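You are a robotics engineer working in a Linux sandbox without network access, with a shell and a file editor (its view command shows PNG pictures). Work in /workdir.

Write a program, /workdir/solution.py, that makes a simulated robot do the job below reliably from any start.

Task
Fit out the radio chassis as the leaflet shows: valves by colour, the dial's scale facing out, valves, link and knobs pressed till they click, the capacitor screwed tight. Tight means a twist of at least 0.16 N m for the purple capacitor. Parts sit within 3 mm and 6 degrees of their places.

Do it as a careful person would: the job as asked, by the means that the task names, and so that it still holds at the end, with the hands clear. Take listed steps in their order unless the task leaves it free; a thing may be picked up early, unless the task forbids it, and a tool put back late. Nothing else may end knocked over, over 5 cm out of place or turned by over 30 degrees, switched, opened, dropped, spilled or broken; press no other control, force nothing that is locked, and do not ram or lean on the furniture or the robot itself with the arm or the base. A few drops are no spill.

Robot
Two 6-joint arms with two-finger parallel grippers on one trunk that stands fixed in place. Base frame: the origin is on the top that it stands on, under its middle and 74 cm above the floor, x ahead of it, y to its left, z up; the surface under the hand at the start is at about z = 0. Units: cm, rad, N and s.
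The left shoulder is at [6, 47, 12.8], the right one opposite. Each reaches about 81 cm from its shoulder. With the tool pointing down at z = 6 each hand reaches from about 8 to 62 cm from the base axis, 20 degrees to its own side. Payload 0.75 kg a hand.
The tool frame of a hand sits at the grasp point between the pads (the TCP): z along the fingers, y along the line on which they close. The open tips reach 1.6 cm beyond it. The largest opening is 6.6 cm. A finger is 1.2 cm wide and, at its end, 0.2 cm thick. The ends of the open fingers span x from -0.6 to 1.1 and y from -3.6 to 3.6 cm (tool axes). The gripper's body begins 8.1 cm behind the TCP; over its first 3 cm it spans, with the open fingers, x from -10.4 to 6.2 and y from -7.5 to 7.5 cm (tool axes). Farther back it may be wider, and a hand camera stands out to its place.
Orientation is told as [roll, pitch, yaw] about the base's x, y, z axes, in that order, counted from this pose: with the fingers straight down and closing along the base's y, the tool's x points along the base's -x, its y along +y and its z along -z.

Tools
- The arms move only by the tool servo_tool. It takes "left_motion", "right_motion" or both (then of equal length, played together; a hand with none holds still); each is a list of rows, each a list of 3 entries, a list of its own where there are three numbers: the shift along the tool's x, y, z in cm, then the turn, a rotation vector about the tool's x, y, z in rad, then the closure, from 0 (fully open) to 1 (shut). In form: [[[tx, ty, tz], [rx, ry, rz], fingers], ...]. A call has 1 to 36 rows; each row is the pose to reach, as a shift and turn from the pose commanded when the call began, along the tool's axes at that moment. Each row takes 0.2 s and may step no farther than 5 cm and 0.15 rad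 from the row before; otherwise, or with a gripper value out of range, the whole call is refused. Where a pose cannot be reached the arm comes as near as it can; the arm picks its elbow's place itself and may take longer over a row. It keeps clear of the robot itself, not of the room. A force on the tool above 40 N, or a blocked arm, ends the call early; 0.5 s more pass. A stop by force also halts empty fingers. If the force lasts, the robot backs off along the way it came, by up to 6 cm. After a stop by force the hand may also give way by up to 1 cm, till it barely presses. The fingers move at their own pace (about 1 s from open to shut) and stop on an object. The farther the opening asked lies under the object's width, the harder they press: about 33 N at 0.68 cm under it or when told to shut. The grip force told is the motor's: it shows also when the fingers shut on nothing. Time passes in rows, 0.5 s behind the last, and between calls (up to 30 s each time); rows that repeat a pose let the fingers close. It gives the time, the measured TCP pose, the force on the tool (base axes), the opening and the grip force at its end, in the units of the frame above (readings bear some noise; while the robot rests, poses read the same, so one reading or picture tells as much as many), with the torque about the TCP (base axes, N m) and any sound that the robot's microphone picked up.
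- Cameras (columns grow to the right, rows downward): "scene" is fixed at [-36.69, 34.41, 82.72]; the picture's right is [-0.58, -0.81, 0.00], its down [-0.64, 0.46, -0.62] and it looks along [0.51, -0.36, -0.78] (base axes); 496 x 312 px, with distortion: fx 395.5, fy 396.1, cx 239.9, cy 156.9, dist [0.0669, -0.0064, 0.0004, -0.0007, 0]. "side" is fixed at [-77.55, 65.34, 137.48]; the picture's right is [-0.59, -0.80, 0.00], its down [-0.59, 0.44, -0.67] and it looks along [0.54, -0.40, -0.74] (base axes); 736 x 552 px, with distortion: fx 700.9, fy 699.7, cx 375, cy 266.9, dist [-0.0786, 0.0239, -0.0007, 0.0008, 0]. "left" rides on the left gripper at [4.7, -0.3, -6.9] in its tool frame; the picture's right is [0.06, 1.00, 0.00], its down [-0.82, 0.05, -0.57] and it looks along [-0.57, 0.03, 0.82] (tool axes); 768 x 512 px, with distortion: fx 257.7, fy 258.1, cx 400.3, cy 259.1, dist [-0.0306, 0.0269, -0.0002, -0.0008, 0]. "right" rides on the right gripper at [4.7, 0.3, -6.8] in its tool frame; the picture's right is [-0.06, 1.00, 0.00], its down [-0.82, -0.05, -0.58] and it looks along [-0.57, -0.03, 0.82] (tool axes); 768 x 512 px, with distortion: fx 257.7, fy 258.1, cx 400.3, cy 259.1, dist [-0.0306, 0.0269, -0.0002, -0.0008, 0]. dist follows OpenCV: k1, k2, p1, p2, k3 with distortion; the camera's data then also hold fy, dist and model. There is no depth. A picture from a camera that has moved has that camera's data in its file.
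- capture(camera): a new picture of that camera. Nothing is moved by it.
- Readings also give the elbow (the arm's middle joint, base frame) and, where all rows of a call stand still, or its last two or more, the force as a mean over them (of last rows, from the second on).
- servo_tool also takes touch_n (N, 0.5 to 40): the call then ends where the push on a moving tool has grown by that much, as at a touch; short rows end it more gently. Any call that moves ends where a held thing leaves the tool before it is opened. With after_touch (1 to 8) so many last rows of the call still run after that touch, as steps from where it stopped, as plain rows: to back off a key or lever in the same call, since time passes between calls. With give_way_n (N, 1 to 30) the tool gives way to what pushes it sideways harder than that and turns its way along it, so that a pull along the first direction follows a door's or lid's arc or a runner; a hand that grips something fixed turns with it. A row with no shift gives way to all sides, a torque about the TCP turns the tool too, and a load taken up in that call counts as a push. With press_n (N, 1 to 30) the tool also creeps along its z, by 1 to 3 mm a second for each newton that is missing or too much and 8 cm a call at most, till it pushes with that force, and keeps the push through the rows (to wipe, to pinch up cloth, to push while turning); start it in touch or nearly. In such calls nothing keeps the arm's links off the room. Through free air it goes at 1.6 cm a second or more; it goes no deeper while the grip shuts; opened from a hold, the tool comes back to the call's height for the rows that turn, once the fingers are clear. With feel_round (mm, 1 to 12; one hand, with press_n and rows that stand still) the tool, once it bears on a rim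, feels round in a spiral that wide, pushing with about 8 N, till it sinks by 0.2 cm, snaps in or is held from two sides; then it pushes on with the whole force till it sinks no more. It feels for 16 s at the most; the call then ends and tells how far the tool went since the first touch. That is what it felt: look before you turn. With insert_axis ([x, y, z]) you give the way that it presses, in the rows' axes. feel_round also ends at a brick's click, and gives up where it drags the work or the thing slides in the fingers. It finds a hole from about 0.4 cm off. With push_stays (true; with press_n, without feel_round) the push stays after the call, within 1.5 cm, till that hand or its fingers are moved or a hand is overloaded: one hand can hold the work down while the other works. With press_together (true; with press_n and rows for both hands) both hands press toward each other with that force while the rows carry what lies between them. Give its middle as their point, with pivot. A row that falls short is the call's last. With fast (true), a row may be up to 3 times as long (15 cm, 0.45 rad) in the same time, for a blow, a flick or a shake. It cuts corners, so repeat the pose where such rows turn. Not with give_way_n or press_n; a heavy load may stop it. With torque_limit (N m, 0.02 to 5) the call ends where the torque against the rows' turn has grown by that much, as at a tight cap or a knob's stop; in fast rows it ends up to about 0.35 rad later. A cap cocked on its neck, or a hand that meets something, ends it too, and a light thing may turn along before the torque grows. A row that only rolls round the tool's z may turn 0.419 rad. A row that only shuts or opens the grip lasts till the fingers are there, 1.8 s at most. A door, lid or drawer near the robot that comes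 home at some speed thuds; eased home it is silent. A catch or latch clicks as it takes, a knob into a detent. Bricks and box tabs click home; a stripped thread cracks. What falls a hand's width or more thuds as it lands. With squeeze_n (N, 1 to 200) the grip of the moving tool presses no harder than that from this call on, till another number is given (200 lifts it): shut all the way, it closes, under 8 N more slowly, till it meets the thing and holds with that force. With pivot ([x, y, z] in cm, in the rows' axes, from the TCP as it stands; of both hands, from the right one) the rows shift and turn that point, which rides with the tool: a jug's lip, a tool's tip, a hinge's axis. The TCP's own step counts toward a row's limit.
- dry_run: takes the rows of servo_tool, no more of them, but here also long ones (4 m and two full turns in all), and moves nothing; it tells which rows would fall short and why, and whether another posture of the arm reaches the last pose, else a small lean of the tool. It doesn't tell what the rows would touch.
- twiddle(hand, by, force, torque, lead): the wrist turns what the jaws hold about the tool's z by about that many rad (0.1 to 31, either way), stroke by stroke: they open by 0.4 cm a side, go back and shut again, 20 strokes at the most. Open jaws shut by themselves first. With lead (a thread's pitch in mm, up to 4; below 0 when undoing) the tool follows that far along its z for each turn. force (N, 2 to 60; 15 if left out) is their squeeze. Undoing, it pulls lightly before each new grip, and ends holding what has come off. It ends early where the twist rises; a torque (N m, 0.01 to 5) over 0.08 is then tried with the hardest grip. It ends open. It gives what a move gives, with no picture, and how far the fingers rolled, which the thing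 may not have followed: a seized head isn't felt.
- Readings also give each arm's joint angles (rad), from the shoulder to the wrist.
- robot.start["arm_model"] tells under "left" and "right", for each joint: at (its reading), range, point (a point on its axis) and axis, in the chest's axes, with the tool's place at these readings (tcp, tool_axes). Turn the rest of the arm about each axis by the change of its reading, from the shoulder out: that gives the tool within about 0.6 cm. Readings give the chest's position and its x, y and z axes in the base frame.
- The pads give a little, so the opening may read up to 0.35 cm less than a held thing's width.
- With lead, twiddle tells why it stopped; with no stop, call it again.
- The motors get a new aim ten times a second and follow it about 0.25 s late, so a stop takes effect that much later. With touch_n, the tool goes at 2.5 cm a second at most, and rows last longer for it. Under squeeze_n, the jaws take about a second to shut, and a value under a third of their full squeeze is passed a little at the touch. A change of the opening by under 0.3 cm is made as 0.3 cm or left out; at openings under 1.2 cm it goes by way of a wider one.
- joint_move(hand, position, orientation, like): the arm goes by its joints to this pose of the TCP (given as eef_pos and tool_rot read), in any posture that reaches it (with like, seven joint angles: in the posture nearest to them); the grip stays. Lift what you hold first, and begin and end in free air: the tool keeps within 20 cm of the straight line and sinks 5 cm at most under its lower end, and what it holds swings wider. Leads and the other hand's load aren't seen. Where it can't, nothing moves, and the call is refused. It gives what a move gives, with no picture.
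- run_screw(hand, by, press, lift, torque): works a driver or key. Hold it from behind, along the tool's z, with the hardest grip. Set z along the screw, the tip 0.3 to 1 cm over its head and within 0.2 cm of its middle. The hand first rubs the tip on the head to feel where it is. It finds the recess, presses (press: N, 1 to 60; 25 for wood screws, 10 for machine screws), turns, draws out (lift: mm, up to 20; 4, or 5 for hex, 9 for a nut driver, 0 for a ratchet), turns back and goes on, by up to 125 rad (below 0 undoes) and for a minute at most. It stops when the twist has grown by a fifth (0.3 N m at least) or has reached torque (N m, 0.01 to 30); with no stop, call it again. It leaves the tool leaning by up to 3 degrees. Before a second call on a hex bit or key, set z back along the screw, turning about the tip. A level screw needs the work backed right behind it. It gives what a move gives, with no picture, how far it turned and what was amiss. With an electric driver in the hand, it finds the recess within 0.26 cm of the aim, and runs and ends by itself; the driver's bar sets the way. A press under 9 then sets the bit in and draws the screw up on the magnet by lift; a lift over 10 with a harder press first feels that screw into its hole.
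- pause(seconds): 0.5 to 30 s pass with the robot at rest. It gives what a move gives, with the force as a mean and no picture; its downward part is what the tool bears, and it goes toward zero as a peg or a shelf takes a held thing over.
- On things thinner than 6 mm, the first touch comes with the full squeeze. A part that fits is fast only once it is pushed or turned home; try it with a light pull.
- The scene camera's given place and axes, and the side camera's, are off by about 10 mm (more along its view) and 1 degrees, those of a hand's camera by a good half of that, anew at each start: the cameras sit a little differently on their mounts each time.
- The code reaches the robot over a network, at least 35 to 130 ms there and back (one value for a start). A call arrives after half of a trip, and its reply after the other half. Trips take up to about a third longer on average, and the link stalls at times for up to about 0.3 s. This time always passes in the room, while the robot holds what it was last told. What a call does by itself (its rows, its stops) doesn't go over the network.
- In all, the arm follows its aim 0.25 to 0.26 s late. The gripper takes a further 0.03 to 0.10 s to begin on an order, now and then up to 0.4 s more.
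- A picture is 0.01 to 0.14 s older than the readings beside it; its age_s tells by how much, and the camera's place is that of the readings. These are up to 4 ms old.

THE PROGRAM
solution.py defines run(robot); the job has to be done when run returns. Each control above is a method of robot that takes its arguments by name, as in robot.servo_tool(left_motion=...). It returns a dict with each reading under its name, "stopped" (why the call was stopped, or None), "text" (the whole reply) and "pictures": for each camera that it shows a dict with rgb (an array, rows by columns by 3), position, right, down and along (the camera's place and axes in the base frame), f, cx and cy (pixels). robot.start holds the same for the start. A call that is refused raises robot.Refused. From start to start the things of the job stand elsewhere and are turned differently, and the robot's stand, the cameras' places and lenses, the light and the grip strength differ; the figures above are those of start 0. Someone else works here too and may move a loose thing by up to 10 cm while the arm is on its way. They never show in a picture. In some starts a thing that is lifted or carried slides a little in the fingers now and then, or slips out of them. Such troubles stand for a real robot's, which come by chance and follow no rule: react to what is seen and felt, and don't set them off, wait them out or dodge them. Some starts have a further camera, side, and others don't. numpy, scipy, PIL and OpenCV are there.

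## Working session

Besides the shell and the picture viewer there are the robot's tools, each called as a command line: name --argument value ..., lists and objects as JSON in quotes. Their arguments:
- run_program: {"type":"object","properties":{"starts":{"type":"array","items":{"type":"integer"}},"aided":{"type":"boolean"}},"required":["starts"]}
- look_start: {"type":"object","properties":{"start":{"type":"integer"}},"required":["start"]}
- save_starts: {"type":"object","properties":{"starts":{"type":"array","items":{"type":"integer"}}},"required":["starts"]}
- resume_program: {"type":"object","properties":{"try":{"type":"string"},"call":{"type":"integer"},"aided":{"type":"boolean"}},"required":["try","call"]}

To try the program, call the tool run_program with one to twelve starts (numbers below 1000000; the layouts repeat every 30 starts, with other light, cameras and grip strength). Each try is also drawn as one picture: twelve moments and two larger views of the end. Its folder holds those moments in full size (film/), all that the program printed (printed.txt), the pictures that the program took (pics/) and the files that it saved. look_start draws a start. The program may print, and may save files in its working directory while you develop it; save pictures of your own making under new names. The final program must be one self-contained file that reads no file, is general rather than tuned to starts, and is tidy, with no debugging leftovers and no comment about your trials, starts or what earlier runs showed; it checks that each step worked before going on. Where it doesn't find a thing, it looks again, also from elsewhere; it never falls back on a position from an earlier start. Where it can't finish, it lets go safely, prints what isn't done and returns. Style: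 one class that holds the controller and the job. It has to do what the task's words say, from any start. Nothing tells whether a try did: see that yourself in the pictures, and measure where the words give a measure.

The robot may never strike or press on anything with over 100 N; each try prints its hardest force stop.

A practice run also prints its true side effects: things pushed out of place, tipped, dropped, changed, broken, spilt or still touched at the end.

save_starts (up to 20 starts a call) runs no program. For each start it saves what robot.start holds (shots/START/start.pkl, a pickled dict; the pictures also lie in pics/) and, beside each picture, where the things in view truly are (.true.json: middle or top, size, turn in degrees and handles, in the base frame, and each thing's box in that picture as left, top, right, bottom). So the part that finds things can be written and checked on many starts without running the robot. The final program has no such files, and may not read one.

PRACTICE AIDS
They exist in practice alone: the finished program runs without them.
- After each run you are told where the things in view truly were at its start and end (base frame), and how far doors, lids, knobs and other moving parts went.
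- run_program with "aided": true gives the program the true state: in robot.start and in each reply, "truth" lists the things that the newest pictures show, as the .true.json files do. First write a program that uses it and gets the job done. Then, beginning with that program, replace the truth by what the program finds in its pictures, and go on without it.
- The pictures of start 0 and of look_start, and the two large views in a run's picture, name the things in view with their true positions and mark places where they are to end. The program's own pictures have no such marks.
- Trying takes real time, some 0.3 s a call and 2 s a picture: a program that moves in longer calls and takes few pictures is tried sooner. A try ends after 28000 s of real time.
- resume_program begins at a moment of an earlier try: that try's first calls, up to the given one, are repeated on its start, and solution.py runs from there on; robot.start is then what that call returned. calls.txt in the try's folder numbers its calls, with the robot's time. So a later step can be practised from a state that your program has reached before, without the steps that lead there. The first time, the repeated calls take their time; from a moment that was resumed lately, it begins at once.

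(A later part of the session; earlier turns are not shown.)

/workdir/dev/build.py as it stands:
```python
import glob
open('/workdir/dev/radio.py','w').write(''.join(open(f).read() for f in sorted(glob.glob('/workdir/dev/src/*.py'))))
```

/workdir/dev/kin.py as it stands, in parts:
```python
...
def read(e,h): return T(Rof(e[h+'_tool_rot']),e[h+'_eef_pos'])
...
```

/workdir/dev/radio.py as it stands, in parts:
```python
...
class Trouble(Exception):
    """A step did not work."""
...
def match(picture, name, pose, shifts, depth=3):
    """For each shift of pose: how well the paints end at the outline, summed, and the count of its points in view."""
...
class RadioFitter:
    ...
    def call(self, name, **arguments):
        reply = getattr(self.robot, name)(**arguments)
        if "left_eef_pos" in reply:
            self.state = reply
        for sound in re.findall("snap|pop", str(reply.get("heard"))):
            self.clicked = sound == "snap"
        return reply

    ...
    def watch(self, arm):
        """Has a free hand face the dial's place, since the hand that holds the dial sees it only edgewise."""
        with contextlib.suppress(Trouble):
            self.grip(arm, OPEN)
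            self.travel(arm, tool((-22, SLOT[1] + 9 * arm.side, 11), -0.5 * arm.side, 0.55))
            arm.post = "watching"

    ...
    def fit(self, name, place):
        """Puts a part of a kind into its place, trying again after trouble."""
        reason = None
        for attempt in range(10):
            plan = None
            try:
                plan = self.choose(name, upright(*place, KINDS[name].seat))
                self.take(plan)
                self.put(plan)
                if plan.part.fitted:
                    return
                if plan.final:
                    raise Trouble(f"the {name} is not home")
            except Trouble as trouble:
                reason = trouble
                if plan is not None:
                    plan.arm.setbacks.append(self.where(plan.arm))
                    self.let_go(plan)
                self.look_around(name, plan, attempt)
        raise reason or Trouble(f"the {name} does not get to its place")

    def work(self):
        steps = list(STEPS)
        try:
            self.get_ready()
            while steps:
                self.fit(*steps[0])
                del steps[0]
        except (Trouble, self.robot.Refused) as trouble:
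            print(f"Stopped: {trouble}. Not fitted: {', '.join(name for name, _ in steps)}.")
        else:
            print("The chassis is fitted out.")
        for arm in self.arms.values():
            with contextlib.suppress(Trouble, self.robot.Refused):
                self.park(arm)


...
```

View /tmp/leaf_b.png

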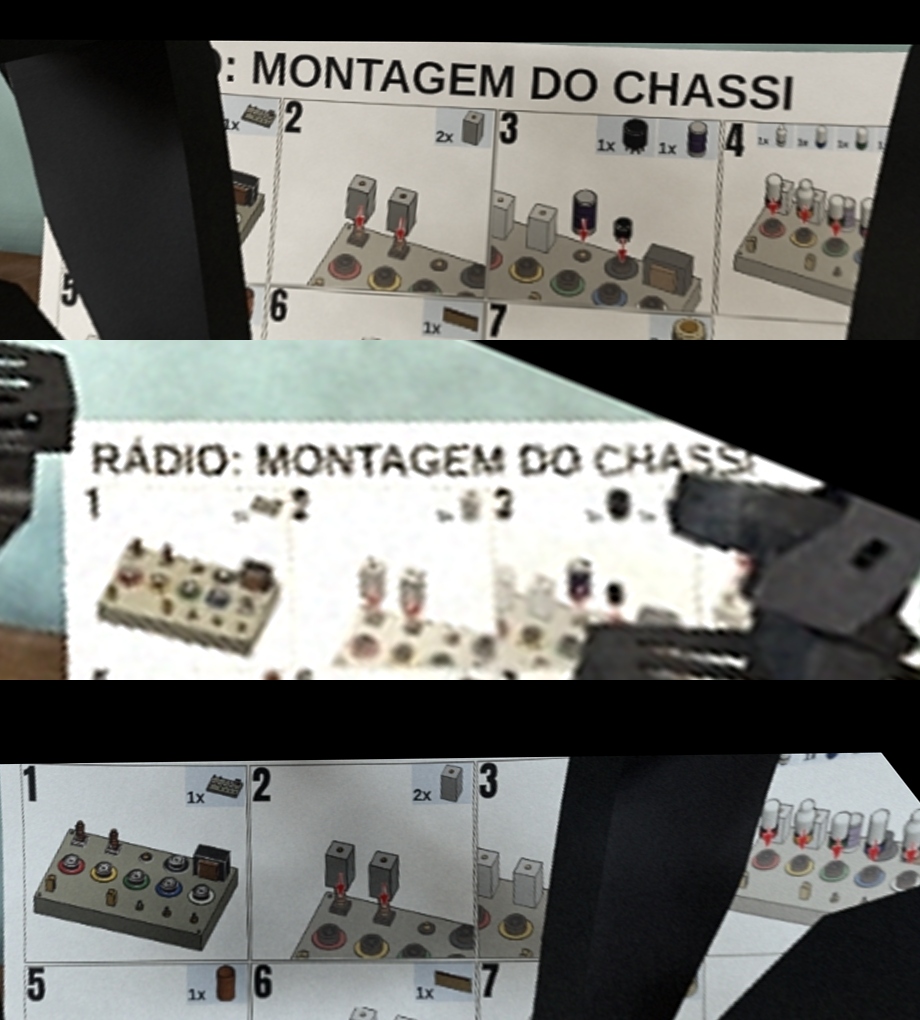

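```bash
cd /workdir; ls -d runs/0*_start* | sed 's/_start.*//' | uniq -c | awk '{printf "%s:%s ",$2,$1}'; echo; grep -H -i 'TROUBLE' runs/0{1,2}*/say.txt | cut -c6-130 | grep -v -E '^(029|03)' | awk -F: '{print}' | tail -70
```

```text
runs/003:1 runs/004:1 runs/005:3 runs/006:2 runs/007:6 runs/008:1 runs/009:1 runs/010:1 runs/011:1 runs/012:1 runs/013:1 runs/014:2 runs/015:10 runs/016:10 runs/017:2 runs/018:10 runs/019:1 runs/020:10 runs/021:1 runs/022:6 runs/023:10 runs/024:8 runs/025:10 runs/026:12 runs/027:2 runs/028:12 runs/029:1 runs/030:8 runs/031:8 runs/032:12 runs/033:12 
018_start50/say.txt:LOOK dial 1 Trouble('the dial does not go in')
018_start50/say.txt:TROUBLE 586 Lost('the dial is not where it was') gap 1.8
018_start50/say.txt:TROUBLE 609 Lost('the dial is not where it was') gap 0.0
018_start50/say.txt:TROUBLE 631 Lost('the dial is not where it was') gap 0.0
018_start50/say.txt:TROUBLE 653 Lost('the dial is not where it was') gap 0.0
018_start50/say.txt:TROUBLE 676 Lost('the dial is not where it was') gap 0.0
018_start59/say.txt:TROUBLE 113 Lost('the can is not where it was') gap 4.48
020_start82/say.txt:TROUBLE 153 Trouble('stopped in row 3 (right hand): the held thing left the tool; the commanded pose is n
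020_start82/say.txt:LOOK capacitor 1 Trouble('stopped in row 3 (right hand): the held thing left the tool; the commanded pose
020_start84/say.txt:TROUBLE 616 Trouble('the hand does not get down to the knob') gap 4.28
020_start84/say.txt:LOOK knob 1 Trouble('the hand does not get down to the knob')
020_start89/say.txt:TROUBLE 380 Trouble('the hand does not get down to the green') gap 4.42
020_start89/say.txt:LOOK green 1 Trouble('the hand does not get down to the green')
020_start89/say.txt:TROUBLE 394 Trouble('the hand does not get down to the green') gap 4.42
020_start89/say.txt:LOOK green 2 Trouble('the hand does not get down to the green')
020_start89/say.txt:TROUBLE 413 Trouble('the hand does not get down to the green') gap 4.42
020_start89/say.txt:LOOK green 3 Trouble('the hand does not get down to the green')
021_start89/say.txt:TROUBLE 382 Trouble('the hand does not get down to the green') gap 4.42 off pick [-0.04  0.13  1.09] join
021_start89/say.txt:LOOK green 1 Trouble('the hand does not get down to the green')
022_start4/say.txt:TROUBLE 48 Lost('the can is not where it was') gap 4.49 off pick [-0.28  0.2   4.37] joints [0.41 0.46 1.7
022_start4/say.txt:TROUBLE 64 Trouble('stopped in row 2 (right hand): the held thing left the tool; the commanded pose is now
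024_start11/say.txt:TROUBLE 94 Lost('the can is not where it was') gap 4.48 off pick [0.03 0.04 5.07] joints [ 0.73  0.17  2.
024_start11/say.txt:TROUBLE 153 Trouble('stopped in row 23 (left hand): the held thing left the tool; the commanded pose is n
024_start5/say.txt:TROUBLE 248 Trouble('stopped in row 4 (left hand): the force on the tool passed its limit at 42 N (the rea
024_start8/say.txt:TROUBLE 234 Trouble('the link does not go in') gap 2.33 off pick [16.19 15.3   0.6 ] joints [0.07 0.38 1.8
025_start10/say.txt:TROUBLE 60 Trouble('stopped in row 5 (right hand): the held thing left the tool; the commanded pose is no
025_start10/say.txt:TROUBLE 841 Trouble('stopped in row 8 (right hand): the held thing left the tool; the commanded pose is n
025_start10/say.txt:LOOK knob 0 Trouble('stopped in row 8 (right hand): the held thing left the tool; the commanded pose is n
025_start14/say.txt:TROUBLE 57 Trouble('stopped in row 3 (right hand): the held thing left the tool; the commanded pose is no
025_start2/say.txt:TROUBLE 959 Lost('the knob is not where it was') gap 4.29 off pick [0.12 0.04 5.1 ] joints [1.7  0.22 2.07
025_start2/say.txt:TROUBLE 1037 Trouble('the way is out of reach') gap 2.75 off pick [ 1.85 14.36  5.86] joints [ 1.94  0.28 
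025_start2/say.txt:LOOK knob 1 Trouble('the way is out of reach')
025_start7/say.txt:TROUBLE 138 Lost('the knob is not where it was') gap 4.25 off pick [0.18 0.02 5.1 ] joints [ 2.09  0.11  2
027_start113/say.txt:TROUBLE 52 Trouble('the can is not where it was') gap 4.51 off pick [0.16 0.14 5.05] joints [ 0.86  0.1 
027_start113/say.txt:LOOK can 0 Trouble('the can is not where it was')
027_start113/say.txt:TROUBLE 423 Trouble('the link does not go in') gap 2.34 off pick [  7.34 -31.94   6.46] joints [ 1.05  0
027_start113/say.txt:LOOK link 0 Trouble('the link does not go in')
027_start113/say.txt:TROUBLE 447 Trouble('the link is not where it was') gap 0.66 off pick [ 0.01  0.   -0.09] joints [ 0.76 
027_start113/say.txt:LOOK link 1 Trouble('the link is not where it was')
027_start113/say.txt:TROUBLE 474 Trouble('the link is not where it was') gap 2.9 off pick [ 0.1  -0.03 -0.02] joints [ 0.88 -
027_start113/say.txt:LOOK link 2 Trouble('the link is not where it was')
027_start113/say.txt:TROUBLE 695 Trouble('the green does not go in') gap 2.55 off pick [ -3.58 -40.83   8.54] joints [ 1.3   
027_start113/say.txt:LOOK green 0 Trouble('the green does not go in')
027_start113/say.txt:TROUBLE 707 Trouble('the green is not where it was') gap 4.38 off pick [0.09 0.04 6.36] joints [-0.05 -0
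027_start113/say.txt:LOOK green 1 Trouble('the green is not where it was')
027_start113/say.txt:TROUBLE 904 Trouble('the way is out of reach') gap 2.55 off pick [-23.06   9.06  11.93] joints [ 0.39 -1
027_start113/say.txt:LOOK green 2 Trouble('the way is out of reach')
027_start113/say.txt:TROUBLE 943 Trouble('the green is not where it was') gap 4.44 off pick [0.05 0.04 6.25] joints [-0.21 -0
027_start113/say.txt:LOOK green 3 Trouble('the green is not where it was')
027_start113/say.txt:LOOK green 4 Trouble('no green is in sight')
027_start113/say.txt:LOOK green 5 Trouble('no green is in sight')
027_start113/say.txt:LOOK green 6 Trouble('no green is in sight')
027_start113/say.txt:LOOK green 7 Trouble('no green is in sight')
027_start113/say.txt:LOOK green 8 Trouble('no green is in sight')
027_start113/say.txt:LOOK green 9 Trouble('no green is in sight')
027_start127/say.txt:TROUBLE 455 Trouble('the shield is not where it was') gap 5.2 off pick [0.1  0.08 5.17] joints [ 1.36 -0
027_start127/say.txt:LOOK shield 0 Trouble('the shield is not where it was')
028_start153/say.txt:TROUBLE 340 Trouble('stopped in row 6 (left hand): the held thing left the tool; the commanded pose is n
028_start153/say.txt:LOOK green 0 Trouble('stopped in row 6 (left hand): the held thing left the tool; the commanded pose is 
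028_start160/say.txt:TROUBLE 327 Trouble('the yellow has slipped out') gap 0.0 off pick [-10.25 -32.34   6.18] joints [ 1.26 
028_start160/say.txt:LOOK yellow 0 Trouble('the yellow has slipped out')
028_start160/say.txt:LOOK yellow 1 Trouble('no yellow is in sight')
028_start160/say.txt:LOOK yellow 2 Trouble('no yellow is in sight')
028_start160/say.txt:LOOK yellow 3 Trouble('no yellow is in sight')
028_start160/say.txt:LOOK yellow 4 Trouble('no yellow is in sight')
028_start160/say.txt:LOOK yellow 5 Trouble('no yellow is in sight')
028_start160/say.txt:LOOK yellow 6 Trouble('no yellow is in sight')
028_start160/say.txt:LOOK yellow 7 Trouble('no yellow is in sight')
028_start160/say.txt:LOOK yellow 8 Trouble('no yellow is in sight')
028_start160/say.txt:LOOK yellow 9 Trouble('no yellow is in sight')
```

```bash
cd /workdir; for d in runs/032_* runs/033_*; do echo -n "$(basename $d): "; ls $d/pics/*.png | wc -l | tr '\n' ' '; grep -c dry_run $d/calls.txt; done; cat dev/aid.py | cut -c1-260 | head -70
```

```text
032_start165: 143 66
032_start166: 133 65
032_start168: 122 43
032_start170: 132 62
032_start172: 139 34
032_start174: 142 70
032_start177: 128 44
032_start179: 131 109
032_start183: 134 34
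032_start189: 146 50
032_start192: 129 54
032_start193: 124 43
033_start210: 130 51
033_start211: 141 76
033_start212: 126 48
033_start214: 127 48
033_start215: 134 50
033_start216: 129 48
033_start217: 140 51
033_start218: 135 51
033_start220: 131 49
033_start221: 128 56
033_start224: 138 69
033_start227: 136 94
"""development harness: logs everything; the truth can stand in for perception"""
import sys,time,traceback; sys.path.insert(0,'/workdir/dev')
from radio import *; import radio; from rec import say; import pickle
NAMES={'coil can':'can','capacitor':'capacitor','link':'link','shield':'shield','dial plate':'dial','knob':'knob',**{c+' radio':c for c in VALVES}}
def name_of(t): return next((v for k,v in NAMES.items() if k in t['name']),None)
def pose_of(t,y0): return upright(t['centre'][0]-19,t['centre'][1]-y0,t['foot_top_z'][0],np.radians(t['yaw']+90))
def yaw_of(T): return np.arctan2(-T[0,1],T[1,1])
def wrap(a,p): return (a+p/2)%p-p/2
class Log(RadioFitter):
    def __init__(s,robot):
        s.n=0; s.truth=robot.start.get('truth',[]); s.shot=None; s.t=0; super().__init__(robot)
    @property
    def y0(s): return round(-s.base[1,3]/5)*5
    def call(s,name,**k):
        rep=super().call(name,**k); s.n+=1; s.t=rep.get('time',s.t)
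        if name=='capture': s.truth=rep.get('truth',[]); s.shot=rep['pictures'][k['camera']]
        elif name!='dry_run':
            if rep.get('stopped'): say('   STOP',s.n,rep['stopped'][:150])
            if s.verbose: say('      CALL',s.n,name,re.sub(r'\s+',' ',rep['text'])[:s.verbose])
            if rep.get('heard'): say('   HEARD',s.n,rep['heard'])
        return rep
    def snap(s,arm):
        p=super().snap(arm); p.truth=s.truth; p.n=s.n; p.shot=s.shot; return p
    def keep(s,p,tag,**k):
        d=dict(tag=tag,n=p.n,shot={**p.shot,'rgb':cv2.imencode('.png',p.shot['rgb'][...,::-1])[1]},pose=p.pose,cam=s.camera(p.arm),gap=p.gap,hand=p.arm.hand,truth=p.truth,y0=s.y0,base=s.base,
               parts=[(q.name,q.pose,q.fitted) for q in s.parts],local=p.arm.local,held=p.arm.held if p.arm.part else None,holding=p.arm.part and p.arm.part.name,fixtures={k:tuple(f) for k,f in s.fixtures.items()},**k)
        with open('data.pkl','ab') as f: pickle.dump(d,f)
    def true(s,name,at,truth=None):
        c=[t for t in (s.truth if truth is None else truth) if name_of(t)==name]
        return min(c,key=lambda t:np.linalg.norm((pose_of(t,s.y0)-at)[:3,3])) if c else None
    def survey(s,arm,*a,**k):
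        P=super().survey(arm,*a,**k)
        for p in P: s.keep(p,'survey',how=a)
        return P
    def choose(s,name,seat):
        t=time.process_time(); p=super().choose(name,seat)
        say(f"PLAN {name} {'' if p.final else 'relay '}{p.arm.hand} lean {np.arcsin(-p.grasp[2,0]):.2f} yaw {np.degrees(yaw_of(p.pick@p.grasp)):.0f}/{np.degrees(yaw_of(p.seat@p.grasp)):.0f} cost {p.cost:.1f} from",p.pick[:3,3],f'call {s.n} t {s.t:.0f} cpu {tim
    def refer(s,p):
        g=p.pose; ok=super().refer(p); T=s.where(p.arm)
        p.fit=ok; say('   refer',ok,'shift',(p.pose@inverse(g)@T-T)[:3,3],'rot',six(p.pose@inverse(g))[3:]*57); return ok
    def seat(s,arm,foot,*a):
        ok=super().seat(arm,foot,*a); say('   seat',ok,(s.where(arm)@arm.held-foot)[:3,3],'force',s.state[arm.hand+'_contact_force']); return ok
    def press(s,arm,foot,force):
        r=super().press(arm,foot,force); say('      press',force,(s.where(arm)@arm.held-foot)[:3,3],s.state[arm.hand+'_contact_force']); return r
    def screw(s,arm):
        s.twists=[]; super().screw(arm); say('   twists',s.twists[-22:])
    def command(s,arm,aims,**o):
        r=super().command(arm,aims,**o)
        if hasattr(s,'twists'): s.twists.append(r[arm.hand+'_moment'][2])
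        return r
    def sink(s,arm,foot,h):
        ok=super().sink(arm,foot,h); say('      sink',ok,'to',round(h,2),'off',(s.where(arm)@arm.held-foot)[:2,3],'z',round(s.foot_height(arm),2)); return ok
    def slot_in(s,arm,foot,plan):
        ok=super().slot_in(arm,foot,plan); say('      slot',ok,(s.where(arm)@arm.held-foot)[:3,3],s.state[arm.hand+'_contact_force']); return ok
    def sight_dial(s,p,pose,pivot):
        real=radio.locate
        def spy(v,name,g,*a):
            q,r=real(v,name,g,*a)
            if v is not p: s.keep(v,'watch',name='dial',guess=g,pivot=pivot)
            t=s.true('dial',q); C=t and np.array([*(np.array(t['centre'][:2])-(19,s.y0)),np.mean(t['foot_top_z'])])-apply(q,2.75*UP)
            say('      own' if v is p else '      watch',f'{r:.2f}','shift',(q-g)[:3,3],'tilt',np.degrees(np.arcsin(q[2,1])).round(1),'true-est',C,t and t['tilt']); return q,r
        radio.locate=spy
        try: return super().sight_dial(p,pose,pivot)
        finally: radio.locate=real
    def fit(s,name,place):
        for a in s.arms.values(): a.picture.shot=None
        if s.skip: s.skip-=1; return
        A={h:{k:v for k,v in vars(a).items() if k not in('picture','sightings')} for h,a in s.arms.items()}
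        with open('state.pkl','ab') as f: pickle.dump((s.n,s.step,dict(arms=A,base=s.base,parts=s.parts,fixtures={k:tuple(f) for k,f in s.fixtures.items()})),f)
        say('STEP',s.step,name,'call',s.n); s.step+=1
```

```bash
cd /workdir; python - <<'E'
def sub(f,a,b):
    p='dev/src/'+f; s=open(p).read(); assert s.count(a)==1,(f,a,s.count(a)); open(p,'w').write(s.replace(a,b))
sub('5arm.py','''        reply = getattr(self.robot, name)(**arguments)
''','''        try:
            reply = getattr(self.robot, name)(**arguments)
        except self.robot.Refused as refusal:
            raise Trouble(f"{name} was refused ({refusal})") from refusal
''')
sub('9job.py','except (Trouble, self.robot.Refused) as trouble:','except Trouble as trouble:')
sub('9job.py','contextlib.suppress(Trouble, self.robot.Refused)','contextlib.suppress(Trouble)')
E
python dev/build.py; cp dev/radio.py solution.py; diff /tmp/solution_032.py solution.py; awk 'length>120' solution.py
python - <<'E'
import ast,re
src=open('/workdir/solution.py').read(); tree=ast.parse(src)
names=[n.name for n in ast.walk(tree) if isinstance(n,(ast.FunctionDef,ast.ClassDef))]
names+=[t.id for n in tree.body if isinstance(n,ast.Assign) for x in n.targets for t in ast.walk(x) if isinstance(t,ast.Name)]
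print('unused:',[n for n in names if len(re.findall(r'\b'+n+r'\b',src))<2])
print('imports:',[l for l in src.splitlines() if re.match(r'\s*(import|from) ',l)])
print('file access / truth:',re.findall(r'open\(|truth|pickle|imwrite|np\.load',src))
E
cp solution.py /tmp/solution_034.py; rm -rf /tmp/src_034; cp -r dev/src /tmp/src_034
```

```text
647c647,650
<         reply = getattr(self.robot, name)(**arguments)
---
>         try:
>             reply = getattr(self.robot, name)(**arguments)
>         except self.robot.Refused as refusal:
>             raise Trouble(f"{name} was refused ({refusal})") from refusal
1530c1533
<         except (Trouble, self.robot.Refused) as trouble:
---
>         except Trouble as trouble:
1535c1538
<             with contextlib.suppress(Trouble, self.robot.Refused):
---
>             with contextlib.suppress(Trouble):
unused: ['run', '__init__']
imports: ['import contextlib', 'import functools', 'import itertools', 'import re', 'from collections import namedtuple', 'from types import SimpleNamespace', 'import cv2', 'import numpy as np', 'from scipy.spatial.transform import Rotation']
file access / truth: []
```

run_program --starts '[250,251,254,259,261,263,265,266,268,272,274,280]'

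```text
start 250: the program ran to its end; ended at 893 s after 616 calls; force stops 0; side effects: none; picture: runs/034_start250/film.png
truly, at the start (base frame, cm): copper valve shield middle [5.0, 15.4, 3.3], turned -109.0 degrees; square coil can middle [26.9, -25.2, 2.9], turned -100.0 degrees; square coil can middle [37.6, -30.8, 2.9], turned -59.0 degrees; tuning dial plate middle [16.7, -26.4, 3.4], turned -83.0 degrees; red radio valve middle [24.2, 31.6, 4.8], turned -86.0 degrees; yellow radio valve middle [29.9, 38.3, 5.4], turned -86.0 degrees; green radio valve middle [23.7, 37.8, 4.5], turned -86.0 degrees; blue radio valve middle [30.8, 25.9, 5.2], turned -86.0 degrees; white radio valve middle [30.4, 32.1, 5.8], turned -86.0 degrees; voltage link middle [24.6, 25.5, 2.5], turned -86.0 degrees; purple capacitor middle [36.2, -36.6, 3.0], turned -90.0 degrees; radio knob middle [-0.2, -19.7, 1.0], turned -111.0 degrees; radio knob middle [5.5, -30.4, 1.0], turned -63.0 degrees; radio knob middle [-1.2, -28.9, 1.0], turned -110.0 degrees; radio leaflet middle [49.4, -2.9, 13.3], turned -91.0 degrees; valve block middle [27.3, 31.9, 1.0], turned -86.0 degrees
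truly, at the end (base frame, cm): copper valve shield middle [19.4, 0.0, 7.7], turned -138.0 degrees; square coil can middle [25.8, 12.9, 7.1], turned -90.0 degrees; square coil can middle [25.8, 6.5, 7.1], turned 90.0 degrees; tuning dial plate middle [12.4, 7.9, 7.0], turned -90.0 degrees; red radio valve middle [19.4, 12.4, 8.4], turned -161.0 degrees; yellow radio valve middle [19.4, 6.2, 9.1], turned -11.0 degrees; green radio valve middle [19.4, 0.0, 8.1], turned -116.0 degrees; blue radio valve middle [19.4, -6.2, 8.8], turned -117.0 degrees; white radio valve middle [19.4, -12.4, 9.4], turned -115.0 degrees; voltage link middle [25.8, -5.4, 6.1], turned 155.0 degrees; purple capacitor middle [25.8, 0.4, 7.4], turned -44.0 degrees; radio knob middle [12.8, -13.4, 5.7], turned 39.0 degrees; radio knob middle [12.8, -3.0, 5.7], turned -92.0 degrees; radio knob middle [12.8, -8.2, 5.7], turned 11.0 degrees; valve block middle [27.3, 31.9, 1.0], turned -86.0 degrees; dial block middle [16.7, -26.4, 1.0], turned -83.0 degrees
The chassis is fitted out.

start 251: the program ran to its end; ended at 926 s after 613 calls; force stops 0; side effects: none; picture: runs/034_start251/film.png
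truly, at the start (base frame, cm): copper valve shield middle [12.4, 29.2, 3.3], turned -56.0 degrees; square coil can middle [27.8, -24.9, 2.9], turned -105.0 degrees; square coil can middle [26.8, -37.0, 2.9], turned -111.0 degrees; tuning dial plate middle [17.3, -29.0, 3.4], turned -105.0 degrees; red radio valve middle [19.4, 34.7, 4.8], turned -89.0 degrees; yellow radio valve middle [25.5, 41.0, 5.4], turned -89.0 degrees; green radio valve middle [19.3, 40.9, 4.5], turned -89.0 degrees; blue radio valve middle [25.7, 28.6, 5.2], turned -89.0 degrees; white radio valve middle [25.6, 34.8, 5.8], turned -89.0 degrees; voltage link middle [19.5, 28.5, 2.5], turned -89.0 degrees; purple capacitor middle [37.8, -29.2, 3.0], turned -108.0 degrees; radio knob middle [10.0, -24.0, 1.0], turned -98.0 degrees; radio knob middle [4.4, -25.4, 1.0], turned -118.0 degrees; radio knob middle [-0.8, -35.5, 1.0], turned -76.0 degrees; radio leaflet middle [42.3, 9.1, 13.3], turned -91.0 degrees; radio chassis middle [19.0, 0.0, 4.6], turned -90.0 degrees
truly, at the end (base frame, cm): copper valve shield middle [19.4, 0.0, 7.7], turned -53.0 degrees; square coil can middle [25.8, 13.0, 7.1], turned -90.0 degrees; square coil can middle [25.8, 6.6, 7.1], turned 0.0 degrees; tuning dial plate middle [12.4, 7.9, 7.0], turned -90.0 degrees; red radio valve middle [19.4, 12.4, 8.4], turned -164.0 degrees; yellow radio valve middle [19.4, 6.2, 9.1], turned -164.0 degrees; green radio valve middle [19.4, 0.0, 8.2], turned 136.0 degrees; blue radio valve middle [19.4, -6.2, 8.8], turned -120.0 degrees; white radio valve middle [19.4, -12.4, 9.4], turned -119.0 degrees; voltage link middle [25.8, -5.4, 6.1], turned 150.0 degrees; purple capacitor middle [25.8, 0.4, 7.4], turned -76.0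 degrees; radio knob middle [12.8, -3.0, 5.7], turned -98.0 degrees; radio knob middle [12.8, -8.2, 5.7], turned 2.0 degrees; radio knob middle [12.8, -13.4, 5.7], turned 44.0 degrees; valve block middle [22.5, 34.7, 1.0], turned -89.0 degrees; dial block middle [17.3, -29.0, 1.0], turned -105.0 degrees
The chassis is fitted out.

start 254: the program ran to its end; ended at 878 s after 623 calls; force stops 0; side effects: none; picture: runs/034_start254/film.png
truly, at the start (base frame, cm): copper valve shield middle [11.1, 22.4, 3.3], turned -75.0 degrees; square coil can middle [25.3, -20.3, 2.9], turned -110.0 degrees; square coil can middle [26.8, -27.9, 2.9], turned -99.0 degrees; tuning dial plate middle [17.5, -30.9, 3.4], turned -82.0 degrees; red radio valve middle [22.4, 29.3, 4.8], turned -80.0 degrees; yellow radio valve middle [27.5, 36.4, 5.4], turned -80.0 degrees; green radio valve middle [21.4, 35.4, 4.5], turned -80.0 degrees; blue radio valve middle [29.6, 24.2, 5.2], turned -80.0 degrees; white radio valve middle [28.6, 30.3, 5.8], turned -80.0 degrees; voltage link middle [23.5, 23.1, 2.5], turned -80.0 degrees; purple capacitor middle [38.5, -35.7, 3.0], turned -78.0 degrees; radio knob middle [7.6, -21.3, 1.0], turned -55.0 degrees; radio knob middle [1.9, -19.5, 1.0], turned -128.0 degrees; radio knob middle [2.9, -31.8, 1.0], turned -88.0 degrees; radio leaflet middle [46.5, 0.8, 13.3], turned -83.0 degrees; radio chassis middle [19.0, 0.0, 4.6], turned -90.0 degrees
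truly, at the end (base frame, cm): copper valve shield middle [19.4, 0.0, 7.7], turned -119.0 degrees; square coil can middle [25.8, 13.0, 7.1], turned -90.0 degrees; square coil can middle [25.8, 6.6, 7.1], turned -90.0 degrees; tuning dial plate middle [12.4, 7.9, 7.0], turned -90.0 degrees; red radio valve middle [19.4, 12.4, 8.4], turned -170.0 degrees; yellow radio valve middle [19.4, 6.2, 9.0], turned -170.0 degrees; green radio valve middle [19.4, 0.0, 8.2], turned -125.0 degrees; blue radio valve middle [19.4, -6.2, 8.8], turned -110.0 degrees; white radio valve middle [19.4, -12.4, 9.4], turned -110.0 degrees; voltage link middle [25.8, -5.4, 6.1], turned 144.0 degrees; purple capacitor middle [25.8, 0.4, 7.4], turned -31.0 degrees; radio knob middle [12.8, -13.4, 5.7], turned 124.0 degrees; radio knob middle [12.8, -3.0, 5.7], turned -174.0 degrees; radio knob middle [12.8, -8.2, 5.7], turned 47.0 degrees; dial block middle [17.6, -30.9, 1.0], turned -82.0 degrees; valve block middle [25.5, 29.8, 1.0], turned -80.0 degrees
The chassis is fitted out.

start 259: the program ran to its end; ended at 989 s after 685 calls; force stops 0; side effects: none; picture: runs/034_start259/film.png
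truly, at the start (base frame, cm): copper valve shield middle [2.7, 21.7, 3.3], turned -57.0 degrees; square coil can middle [27.9, -22.6, 2.9], turned -84.0 degrees; square coil can middle [30.1, -29.5, 2.9], turned -101.0 degrees; tuning dial plate middle [19.1, -30.1, 3.4], turned -109.0 degrees; red radio valve middle [23.7, 29.7, 4.8], turned -86.0 degrees; yellow radio valve middle [29.5, 36.3, 5.4], turned -86.0 degrees; green radio valve middle [23.3, 35.9, 4.5], turned -86.0 degrees; blue radio valve middle [30.3, 23.9, 5.2], turned -86.0 degrees; white radio valve middle [29.9, 30.1, 5.8], turned -86.0 degrees; voltage link middle [24.1, 23.5, 2.5], turned -86.0 degrees; purple capacitor middle [20.1, -42.8, 3.0], turned -77.0 degrees; radio knob middle [2.0, -20.7, 1.0], turned -97.0 degrees; radio knob middle [1.3, -31.3, 1.0], turned -91.0 degrees; radio knob middle [11.0, -34.3, 1.0], turned -59.0 degrees; radio chassis middle [19.0, 0.0, 4.6], turned -90.0 degrees; radio leaflet middle [45.8, -8.7, 13.3], turned -94.0 degrees
truly, at the end (base frame, cm): copper valve shield middle [19.4, 0.0, 7.7], turned 166.0 degrees; square coil can middle [25.8, 13.0, 7.1], turned -1.0 degrees; square coil can middle [25.8, 6.5, 7.1], turned 90.0 degrees; tuning dial plate middle [12.4, 7.9, 7.0], turned -90.0 degrees; red radio valve middle [19.4, 12.4, 8.4], turned -155.0 degrees; yellow radio valve middle [19.4, 6.2, 9.1], turned -12.0 degrees; green radio valve middle [19.4, 0.0, 8.2], turned -117.0 degrees; blue radio valve middle [19.4, -6.3, 8.9], turned -117.0 degrees; white radio valve middle [19.4, -12.4, 9.5], turned -116.0 degrees; voltage link middle [25.8, -5.4, 6.1], turned 154.0 degrees; purple capacitor middle [25.8, 0.4, 7.4], turned -31.0 degrees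; radio knob middle [12.8, -3.0, 5.7], turned -129.0 degrees; radio knob middle [12.8, -8.2, 5.7], turned 29.0 degrees; radio knob middle [12.8, -13.4, 5.7], turned 91.0 degrees; dial block middle [19.1, -30.1, 1.0], turned -109.0 degrees; valve block middle [26.8, 29.9, 1.0], turned -86.0 degrees
The chassis is fitted out.

start 261: the program ran to its end; ended at 862 s after 623 calls; force stops 0; side effects: none; picture: runs/034_start261/film.png
truly, at the start (base frame, cm): copper valve shield middle [4.9, 24.6, 3.3], turned -62.0 degrees; square coil can middle [32.6, -27.3, 2.9], turned -69.0 degrees; square coil can middle [40.6, -31.2, 2.9], turned -68.0 degrees; tuning dial plate middle [16.7, -28.1, 3.4], turned -66.0 degrees; red radio valve middle [19.2, 35.9, 4.8], turned -106.0 degrees; yellow radio valve middle [26.9, 40.2, 5.4], turned -106.0 degrees; green radio valve middle [20.9, 41.8, 4.5], turned -106.0 degrees; blue radio valve middle [23.5, 28.2, 5.2], turned -106.0 degrees; white radio valve middle [25.2, 34.2, 5.8], turned -106.0 degrees; voltage link middle [17.6, 29.9, 2.5], turned -106.0 degrees; purple capacitor middle [23.9, -40.9, 3.0], turned -87.0 degrees; radio knob middle [0.2, -11.8, 1.0], turned -116.0 degrees; radio knob middle [8.2, -20.0, 1.0], turned -83.0 degrees; radio knob middle [7.9, -34.0, 1.0], turned -86.0 degrees; dial block middle [16.7, -28.1, 1.0], turned -66.0 degrees; valve block middle [22.2, 35.0, 1.0], turned -106.0 degrees
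truly, at the end (base frame, cm): copper valve shield middle [19.4, 0.0, 7.7], turned -92.0 degrees; square coil can middle [25.8, 6.6, 7.1], turned 0.0 degrees; square coil can middle [25.8, 13.0, 7.1], turned 0.0 degrees; tuning dial plate middle [12.4, 7.9, 7.0], turned -90.0 degrees; red radio valve middle [19.4, 12.4, 8.4], turned -166.0 degrees; yellow radio valve middle [19.4, 6.2, 9.1], turned -166.0 degrees; green radio valve middle [19.4, 0.0, 8.1], turned -135.0 degrees; blue radio valve middle [19.4, -6.1, 8.9], turned -137.0 degrees; white radio valve middle [19.4, -12.4, 9.5], turned -121.0 degrees; voltage link middle [25.8, -5.4, 6.1], turned 149.0 degrees; purple capacitor middle [25.8, 0.4, 7.4], turned -43.0 degrees; radio knob middle [12.8, -13.4, 5.7], turned 154.0 degrees; radio knob middle [12.8, -3.0, 5.7], turned -112.0 degrees; radio knob middle [12.8, -8.2, 5.7], turned 64.0 degrees; valve block middle [22.2, 35.0, 1.0], turned -106.0 degrees; dial block middle [16.6, -28.2, 1.0], turned -66.0 degrees
The chassis is fitted out.

start 263: the program ran to its end; ended at 964 s after 672 calls; force stops 0; side effects: none; picture: runs/034_start263/film.png
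truly, at the start (base frame, cm): copper valve shield middle [3.0, 30.9, 3.3], turned -107.0 degrees; square coil can middle [27.8, -11.3, 2.9], turned -82.0 degrees; square coil can middle [29.8, -20.3, 2.9], turned -112.0 degrees; tuning dial plate middle [20.4, -17.5, 3.4], turned -84.0 degrees; red radio valve middle [19.3, 41.4, 4.8], turned -103.0 degrees; yellow radio valve middle [26.7, 46.0, 5.4], turned -103.0 degrees; green radio valve middle [20.7, 47.4, 4.5], turned -103.0 degrees; blue radio valve middle [24.0, 33.9, 5.2], turned -103.0 degrees; white radio valve middle [25.3, 40.0, 5.8], turned -103.0 degrees; voltage link middle [17.9, 35.3, 2.5], turned -103.0 degrees; purple capacitor middle [15.6, -30.3, 3.0], turned -81.0 degrees; radio knob middle [11.4, -10.4, 1.0], turned -108.0 degrees; radio knob middle [2.1, -19.2, 1.0], turned -73.0 degrees; radio knob middle [21.7, -32.2, 1.0], turned -118.0 degrees; valve block middle [22.3, 40.7, 1.0], turned -103.0 degrees; radio loudspeaker middle [53.0, 58.0, 3.4], turned -75.0 degrees
truly, at the end (base frame, cm): copper valve shield middle [19.3, 10.0, 7.7], turned -122.0 degrees; square coil can middle [25.8, 16.6, 7.1], turned -91.0 degrees; square coil can middle [25.7, 23.1, 7.1], turned -90.0 degrees; tuning dial plate middle [12.4, 18.1, 7.0], turned -89.0 degrees; red radio valve middle [19.4, 22.4, 8.4], turned -177.0 degrees; yellow radio valve middle [19.4, 16.2, 9.1], turned -13.0 degrees; green radio valve middle [19.4, 10.0, 8.2], turned 153.0 degrees; blue radio valve middle [19.4, 3.9, 8.9], turned -148.0 degrees; white radio valve middle [19.4, -2.4, 9.4], turned -72.0 degrees; voltage link middle [25.8, 4.6, 6.1], turned -177.0 degrees; purple capacitor middle [25.8, 10.4, 7.4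], turned -50.0 degrees; radio knob middle [12.8, 1.8, 5.7], turned -152.0 degrees; radio knob middle [12.8, -3.4, 5.7], turned -133.0 degrees; radio knob middle [12.8, 7.0, 5.7], turned -102.0 degrees; valve block middle [22.3, 40.7, 1.0], turned -103.0 degrees; dial block middle [20.4, -17.5, 1.0], turned -84.0 degrees
The chassis is fitted out.

start 265: the program ran to its end; ended at 943 s after 639 calls; force stops 0; side effects: none; picture: runs/034_start265/film.png
truly, at the start (base frame, cm): copper valve shield middle [7.3, 27.9, 3.3], turned -76.0 degrees; square coil can middle [27.5, -26.6, 2.9], turned -90.0 degrees; square coil can middle [38.0, -30.9, 2.9], turned -54.0 degrees; tuning dial plate middle [17.1, -31.5, 3.4], turned -75.0 degrees; red radio valve middle [16.3, 31.2, 4.8], turned -91.0 degrees; yellow radio valve middle [22.6, 37.4, 5.4], turned -91.0 degrees; green radio valve middle [16.4, 37.4, 4.5], turned -91.0 degrees; blue radio valve middle [22.4, 25.0, 5.2], turned -91.0 degrees; white radio valve middle [22.5, 31.2, 5.8], turned -91.0 degrees; voltage link middle [16.2, 25.0, 2.5], turned -91.0 degrees; purple capacitor middle [25.6, -40.2, 3.0], turned -63.0 degrees; radio knob middle [3.4, -18.9, 1.0], turned -99.0 degrees; radio knob middle [-0.8, -28.7, 1.0], turned -125.0 degrees; radio knob middle [6.0, -34.9, 1.0], turned -108.0 degrees; radio leaflet middle [45.0, -3.4, 13.3], turned -91.0 degrees; radio chassis middle [19.0, 0.0, 4.6], turned -90.0 degrees
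truly, at the end (base frame, cm): copper valve shield middle [19.4, 0.0, 7.7], turned -105.0 degrees; square coil can middle [25.8, 13.0, 7.1], turned 0.0 degrees; square coil can middle [25.8, 6.6, 7.1], turned 0.0 degrees; tuning dial plate middle [12.4, 7.9, 7.0], turned -90.0 degrees; red radio valve middle [19.4, 12.4, 8.5], turned -166.0 degrees; yellow radio valve middle [19.4, 6.2, 9.0], turned -165.0 degrees; green radio valve middle [19.4, 0.0, 8.2], turned -150.0 degrees; blue radio valve middle [19.4, -6.2, 8.9], turned -105.0 degrees; white radio valve middle [19.4, -12.4, 9.5], turned -106.0 degrees; voltage link middle [25.8, -5.4, 6.1], turned 149.0 degrees; purple capacitor middle [25.8, 0.4, 7.4], turned -3.0 degrees; radio knob middle [12.8, -8.2, 5.7], turned -9.0 degrees; radio knob middle [12.8, -3.0, 5.7], turned -169.0 degrees; radio knob middle [12.8, -13.4, 5.7], turned 40.0 degrees; valve block middle [19.4, 31.2, 1.0], turned -91.0 degrees; dial block middle [17.1, -31.4, 1.0], turned -76.0 degrees
The chassis is fitted out.

start 266: the program ran to its end; ended at 987 s after 680 calls; force stops 0; side effects: none; picture: runs/034_start266/film.png
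truly, at the start (base frame, cm): copper valve shield middle [4.7, 22.4, 3.3], turned -69.0 degrees; square coil can middle [23.5, -19.7, 2.9], turned -102.0 degrees; square coil can middle [14.5, -20.7, 2.9], turned -115.0 degrees; tuning dial plate middle [18.4, -32.5, 3.4], turned -63.0 degrees; red radio valve middle [22.8, 31.4, 4.8], turned -84.0 degrees; yellow radio valve middle [28.3, 38.2, 5.4], turned -84.0 degrees; green radio valve middle [22.1, 37.5, 4.5], turned -84.0 degrees; blue radio valve middle [29.6, 25.8, 5.2], turned -84.0 degrees; white radio valve middle [28.9, 32.0, 5.8], turned -84.0 degrees; voltage link middle [23.4, 25.2, 2.5], turned -84.0 degrees; purple capacitor middle [32.7, -39.8, 3.0], turned -101.0 degrees; radio knob middle [6.7, -23.9, 1.0], turned -65.0 degrees; radio knob middle [8.0, -29.9, 1.0], turned -55.0 degrees; radio knob middle [-0.7, -25.6, 1.0], turned -115.0 degrees; radio leaflet middle [46.2, -11.0, 13.3], turned -102.0 degrees; radio chassis middle [19.0, 0.0, 4.6], turned -90.0 degrees
truly, at the end (base frame, cm): copper valve shield middle [19.3, 0.0, 7.7], turned -101.0 degrees; square coil can middle [25.8, 13.0, 7.1], turned -89.0 degrees; square coil can middle [25.7, 6.6, 7.1], turned -90.0 degrees; tuning dial plate middle [12.4, 8.1, 7.0], turned -90.0 degrees; red radio valve middle [19.4, 12.4, 8.4], turned -159.0 degrees; yellow radio valve middle [19.4, 6.2, 9.0], turned -174.0 degrees; green radio valve middle [19.4, 0.0, 8.2], turned -129.0 degrees; blue radio valve middle [19.4, -6.2, 8.8], turned -114.0 degrees; white radio valve middle [19.4, -12.4, 9.4], turned -114.0 degrees; voltage link middle [25.8, -5.4, 6.1], turned 157.0 degrees; purple capacitor middle [25.8, 0.4, 7.4], turned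 -40.0 degrees; radio knob middle [12.8, -13.4, 5.7], turned 71.0 degrees; radio knob middle [12.8, -8.2, 5.7], turned 80.0 degrees; radio knob middle [12.8, -3.0, 5.7], turned -159.0 degrees; dial block middle [18.3, -32.6, 1.0], turned -63.0 degrees; valve block middle [25.9, 31.7, 1.0], turned -84.0 degrees
The chassis is fitted out.

start 268: the program ran to its end; ended at 832 s after 603 calls; force stops 0; side effects: none; picture: runs/034_start268/film.png
truly, at the start (base frame, cm): copper valve shield middle [0.0, 23.6, 3.3], turned -127.0 degrees; square coil can middle [29.9, -20.6, 2.9], turned -97.0 degrees; square coil can middle [33.3, -30.6, 2.9], turned -100.0 degrees; tuning dial plate middle [16.0, -30.1, 3.4], turned -79.0 degrees; red radio valve middle [19.8, 29.5, 4.8], turned -102.0 degrees; yellow radio valve middle [27.2, 34.2, 5.4], turned -102.0 degrees; green radio valve middle [21.1, 35.6, 4.5], turned -102.0 degrees; blue radio valve middle [24.5, 22.1, 5.2], turned -102.0 degrees; white radio valve middle [25.8, 28.2, 5.8], turned -102.0 degrees; voltage link middle [18.4, 23.5, 2.5], turned -102.0 degrees; purple capacitor middle [35.5, -40.8, 3.0], turned -71.0 degrees; radio knob middle [5.2, -10.4, 1.0], turned -58.0 degrees; radio knob middle [7.1, -20.4, 1.0], turned -118.0 degrees; radio knob middle [3.3, -32.0, 1.0], turned -80.0 degrees; radio leaflet middle [46.9, -2.6, 13.3], turned -84.0 degrees; radio chassis middle [19.0, 0.0, 4.6], turned -90.0 degrees
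truly, at the end (base frame, cm): copper valve shield middle [19.4, 0.0, 7.7], turned -141.0 degrees; square coil can middle [25.8, 13.0, 7.1], turned -90.0 degrees; square coil can middle [25.8, 6.5, 7.1], turned -1.0 degrees; tuning dial plate middle [12.4, 8.0, 7.0], turned -90.0 degrees; red radio valve middle [19.4, 12.4, 8.4], turned -163.0 degrees; yellow radio valve middle [19.4, 6.2, 9.0], turned -30.0 degrees; green radio valve middle [19.4, 0.0, 8.1], turned -117.0 degrees; blue radio valve middle [19.4, -6.2, 8.8], turned -133.0 degrees; white radio valve middle [19.4, -12.4, 9.4], turned -117.0 degrees; voltage link middle [25.8, -5.4, 6.1], turned 159.0 degrees; purple capacitor middle [25.8, 0.4, 7.4], turned -11.0 degrees; radio knob middle [12.8, -13.4, 5.7], turned -43.0 degrees; radio knob middle [12.8, -3.0, 5.7], turned -145.0 degrees; radio knob middle [12.8, -8.2, 5.7], turned 40.0 degrees; valve block middle [22.8, 28.8, 1.0], turned -102.0 degrees; dial block middle [15.9, -30.1, 1.0], turned -79.0 degrees
The chassis is fitted out.

start 272: the program ran to its end; ended at 954 s after 712 calls; force stops 0; side effects: none; picture: runs/034_start272/film.png
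truly, at the start (base frame, cm): copper valve shield middle [10.2, 20.5, 3.3], turned -109.0 degrees; square coil can middle [29.5, -20.3, 2.9], turned -70.0 degrees; square coil can middle [25.7, -28.1, 2.9], turned -83.0 degrees; tuning dial plate middle [19.1, -27.0, 3.4], turned -90.0 degrees; red radio valve middle [21.4, 33.3, 4.8], turned -99.0 degrees; yellow radio valve middle [28.5, 38.5, 5.4], turned -99.0 degrees; green radio valve middle [22.4, 39.4, 4.5], turned -99.0 degrees; blue radio valve middle [26.7, 26.2, 5.2], turned -99.0 degrees; white radio valve middle [27.6, 32.4, 5.8], turned -99.0 degrees; voltage link middle [20.5, 27.2, 2.5], turned -99.0 degrees; purple capacitor middle [24.0, -37.5, 3.0], turned -94.0 degrees; radio knob middle [2.2, -23.8, 1.0], turned -113.0 degrees; radio knob middle [11.1, -30.0, 1.0], turned -55.0 degrees; radio knob middle [11.6, -23.9, 1.0], turned -94.0 degrees; radio leaflet middle [48.8, -5.8, 13.3], turned -104.0 degrees; radio chassis middle [19.0, 0.0, 4.6], turned -90.0 degrees
truly, at the end (base frame, cm): copper valve shield middle [19.4, -0.1, 7.7], turned -159.0 degrees; square coil can middle [25.8, 6.5, 7.1], turned -90.0 degrees; square coil can middle [25.8, 12.9, 7.1], turned 0.0 degrees; tuning dial plate middle [12.4, 7.9, 7.0], turned -90.0 degrees; red radio valve middle [19.5, 12.3, 8.5], turned -158.0 degrees; yellow radio valve middle [19.4, 6.1, 9.0], turned -173.0 degrees; green radio valve middle [19.4, -0.1, 8.1], turned -129.0 degrees; blue radio valve middle [19.4, -6.3, 8.8], turned -129.0 degrees; white radio valve middle [19.4, -12.5, 9.5], turned -113.0 degrees; voltage link middle [25.8, -5.5, 6.1], turned 156.0 degrees; purple capacitor middle [25.8, 0.3, 7.4], turned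 -44.0 degrees; radio knob middle [12.8, -8.3, 5.7], turned 7.0 degrees; radio knob middle [12.8, -3.1, 5.7], turned -70.0 degrees; radio knob middle [12.7, -13.5, 5.7], turned -121.0 degrees; valve block middle [24.5, 32.8, 1.0], turned -99.0 degrees; dial block middle [18.7, -27.0, 1.0], turned -90.0 degrees
The chassis is fitted out.

start 274: the program ran to its end; ended at 975 s after 701 calls; force stops 0; side effects: none; picture: runs/034_start274/film.png
truly, at the start (base frame, cm): copper valve shield middle [-0.3, 18.5, 3.3], turned -80.0 degrees; square coil can middle [24.1, -20.2, 2.9], turned -105.0 degrees; square coil can middle [30.2, -34.6, 2.9], turned -72.0 degrees; tuning dial plate middle [16.8, -26.5, 3.4], turned -94.0 degrees; red radio valve middle [19.2, 28.1, 4.8], turned -78.0 degrees; yellow radio valve middle [24.0, 35.5, 5.4], turned -78.0 degrees; green radio valve middle [17.9, 34.1, 4.5], turned -78.0 degrees; blue radio valve middle [26.6, 23.3, 5.2], turned -78.0 degrees; white radio valve middle [25.3, 29.4, 5.8], turned -78.0 degrees; voltage link middle [20.6, 22.0, 2.5], turned -78.0 degrees; purple capacitor middle [27.1, -40.6, 3.0], turned -95.0 degrees; radio knob middle [-1.6, -19.3, 1.0], turned -84.0 degrees; radio knob middle [2.8, -29.8, 1.0], turned -121.0 degrees; radio knob middle [9.0, -27.1, 1.0], turned -64.0 degrees; radio leaflet middle [44.0, -1.4, 13.3], turned -90.0 degrees; valve block middle [22.3, 28.7, 1.0], turned -78.0 degrees
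truly, at the end (base frame, cm): copper valve shield middle [19.4, 0.0, 7.7], turned -95.0 degrees; square coil can middle [25.8, 6.6, 7.1], turned -90.0 degrees; square coil can middle [25.9, 13.0, 7.1], turned 0.0 degrees; tuning dial plate middle [12.4, 7.9, 7.0], turned -90.0 degrees; red radio valve middle [19.4, 12.4, 8.5], turned -167.0 degrees; yellow radio valve middle [19.4, 6.2, 9.0], turned -167.0 degrees; green radio valve middle [19.4, 0.0, 8.2], turned -122.0 degrees; blue radio valve middle [19.4, -6.2, 8.8], turned -92.0 degrees; white radio valve middle [19.4, -12.4, 9.4], turned -92.0 degrees; voltage link middle [25.8, -5.4, 6.1], turned 147.0 degrees; purple capacitor middle [25.8, 0.4, 7.4], turned -35.0 degrees; radio knob middle [12.8, -3.0, 5.7], turned -129.0 degrees; radio knob middle [12.8, -8.2, 5.7], turned -1.0 degrees; radio knob middle [12.8, -13.4, 5.7], turned -109.0 degrees; valve block middle [22.3, 28.7, 1.0], turned -78.0 degrees; dial block middle [16.9, -26.5, 1.0], turned -94.0 degrees
The chassis is fitted out.

start 280: the program ran to its end; ended at 906 s after 670 calls; force stops 0; side effects: none; picture: runs/034_start280/film.png
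truly, at the start (base frame, cm): copper valve shield middle [5.0, 15.4, 3.3], turned -109.0 degrees; square coil can middle [26.9, -25.2, 2.9], turned -100.0 degrees; square coil can middle [37.5, -30.8, 2.9], turned -59.0 degrees; tuning dial plate middle [16.7, -26.4, 3.4], turned -84.0 degrees; red radio valve middle [24.2, 31.6, 4.8], turned -86.0 degrees; yellow radio valve middle [29.9, 38.3, 5.4], turned -86.0 degrees; green radio valve middle [23.7, 37.8, 4.5], turned -86.0 degrees; blue radio valve middle [30.8, 25.9, 5.2], turned -86.0 degrees; white radio valve middle [30.4, 32.1, 5.8], turned -86.0 degrees; voltage link middle [24.7, 25.4, 2.5], turned -86.0 degrees; purple capacitor middle [36.1, -36.6, 3.0], turned -90.0 degrees; radio knob middle [-0.2, -19.7, 1.0], turned -111.0 degrees; radio knob middle [5.5, -30.4, 1.0], turned -63.0 degrees; radio knob middle [-1.2, -28.9, 1.0], turned -110.0 degrees; radio leaflet middle [49.4, -2.9, 13.3], turned -91.0 degrees; radio chassis middle [19.0, 0.0, 4.6], turned -90.0 degrees
truly, at the end (base frame, cm): copper valve shield middle [19.4, 0.0, 7.7], turned -138.0 degrees; square coil can middle [25.8, 13.0, 7.1], turned -90.0 degrees; square coil can middle [25.8, 6.5, 7.1], turned 90.0 degrees; tuning dial plate middle [12.4, 7.9, 7.0], turned -90.0 degrees; red radio valve middle [19.4, 12.4, 8.5], turned -161.0 degrees; yellow radio valve middle [19.4, 6.2, 9.0], turned -176.0 degrees; green radio valve middle [19.4, 0.0, 8.1], turned -116.0 degrees; blue radio valve middle [19.4, -6.2, 8.9], turned -116.0 degrees; white radio valve middle [19.4, -12.5, 9.4], turned -115.0 degrees; voltage link middle [25.8, -5.4, 6.1], turned 155.0 degrees; purple capacitor middle [25.8, 0.4, 7.4], turned -44.0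 degrees; radio knob middle [12.8, -8.2, 5.7], turned -21.0 degrees; radio knob middle [12.8, -3.0, 5.7], turned -63.0 degrees; radio knob middle [12.8, -13.4, 5.7], turned 143.0 degrees; valve block middle [27.3, 31.9, 1.0], turned -86.0 degrees; dial block middle [16.6, -26.4, 1.0], turned -83.0 degrees
The chassis is fitted out.
```

```bash
cd /workdir; cmp solution.py runs/034_start272/solution.py && echo "solution.py is the tested file"; cat runs/034_*/calls.txt | awk '{$1=$2=$3=""; print}' | sort | uniq -c; echo "final twist readings in the last logged batch (same screw routine):"; grep -h 'twists' runs/028_*/say.txt | python -c "
import sys,re
for l in sys.stdin:
    v=[float(x) for x in re.findall(r'-?\d+\.\d+',l)]; print(max(v),end=' ')"; echo; python - <<'E'
import glob,cv2,numpy as np
ims=[]
for s in (272,263,259,266):
    im=cv2.imread(sorted(glob.glob(f'/workdir/runs/034_start{s}/film/*'))[-1]); ims.append(cv2.resize(im[60:330,200:480],None,fx=2,fy=2,interpolation=cv2.INTER_CUBIC))
cv2.imwrite('/tmp/ends.png',np.vstack([np.hstack(ims[:2]),np.hstack(ims[2:])]))
E
```

```text
solution.py is the tested file
   1527    capture
    655    dry_run
   5655    servo_tool
final twist readings in the last logged batch (same screw routine):
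0.41 0.53 0.37 0.37 0.36 0.43 0.41 0.36 0.36 0.37 0.38 0.52 
```

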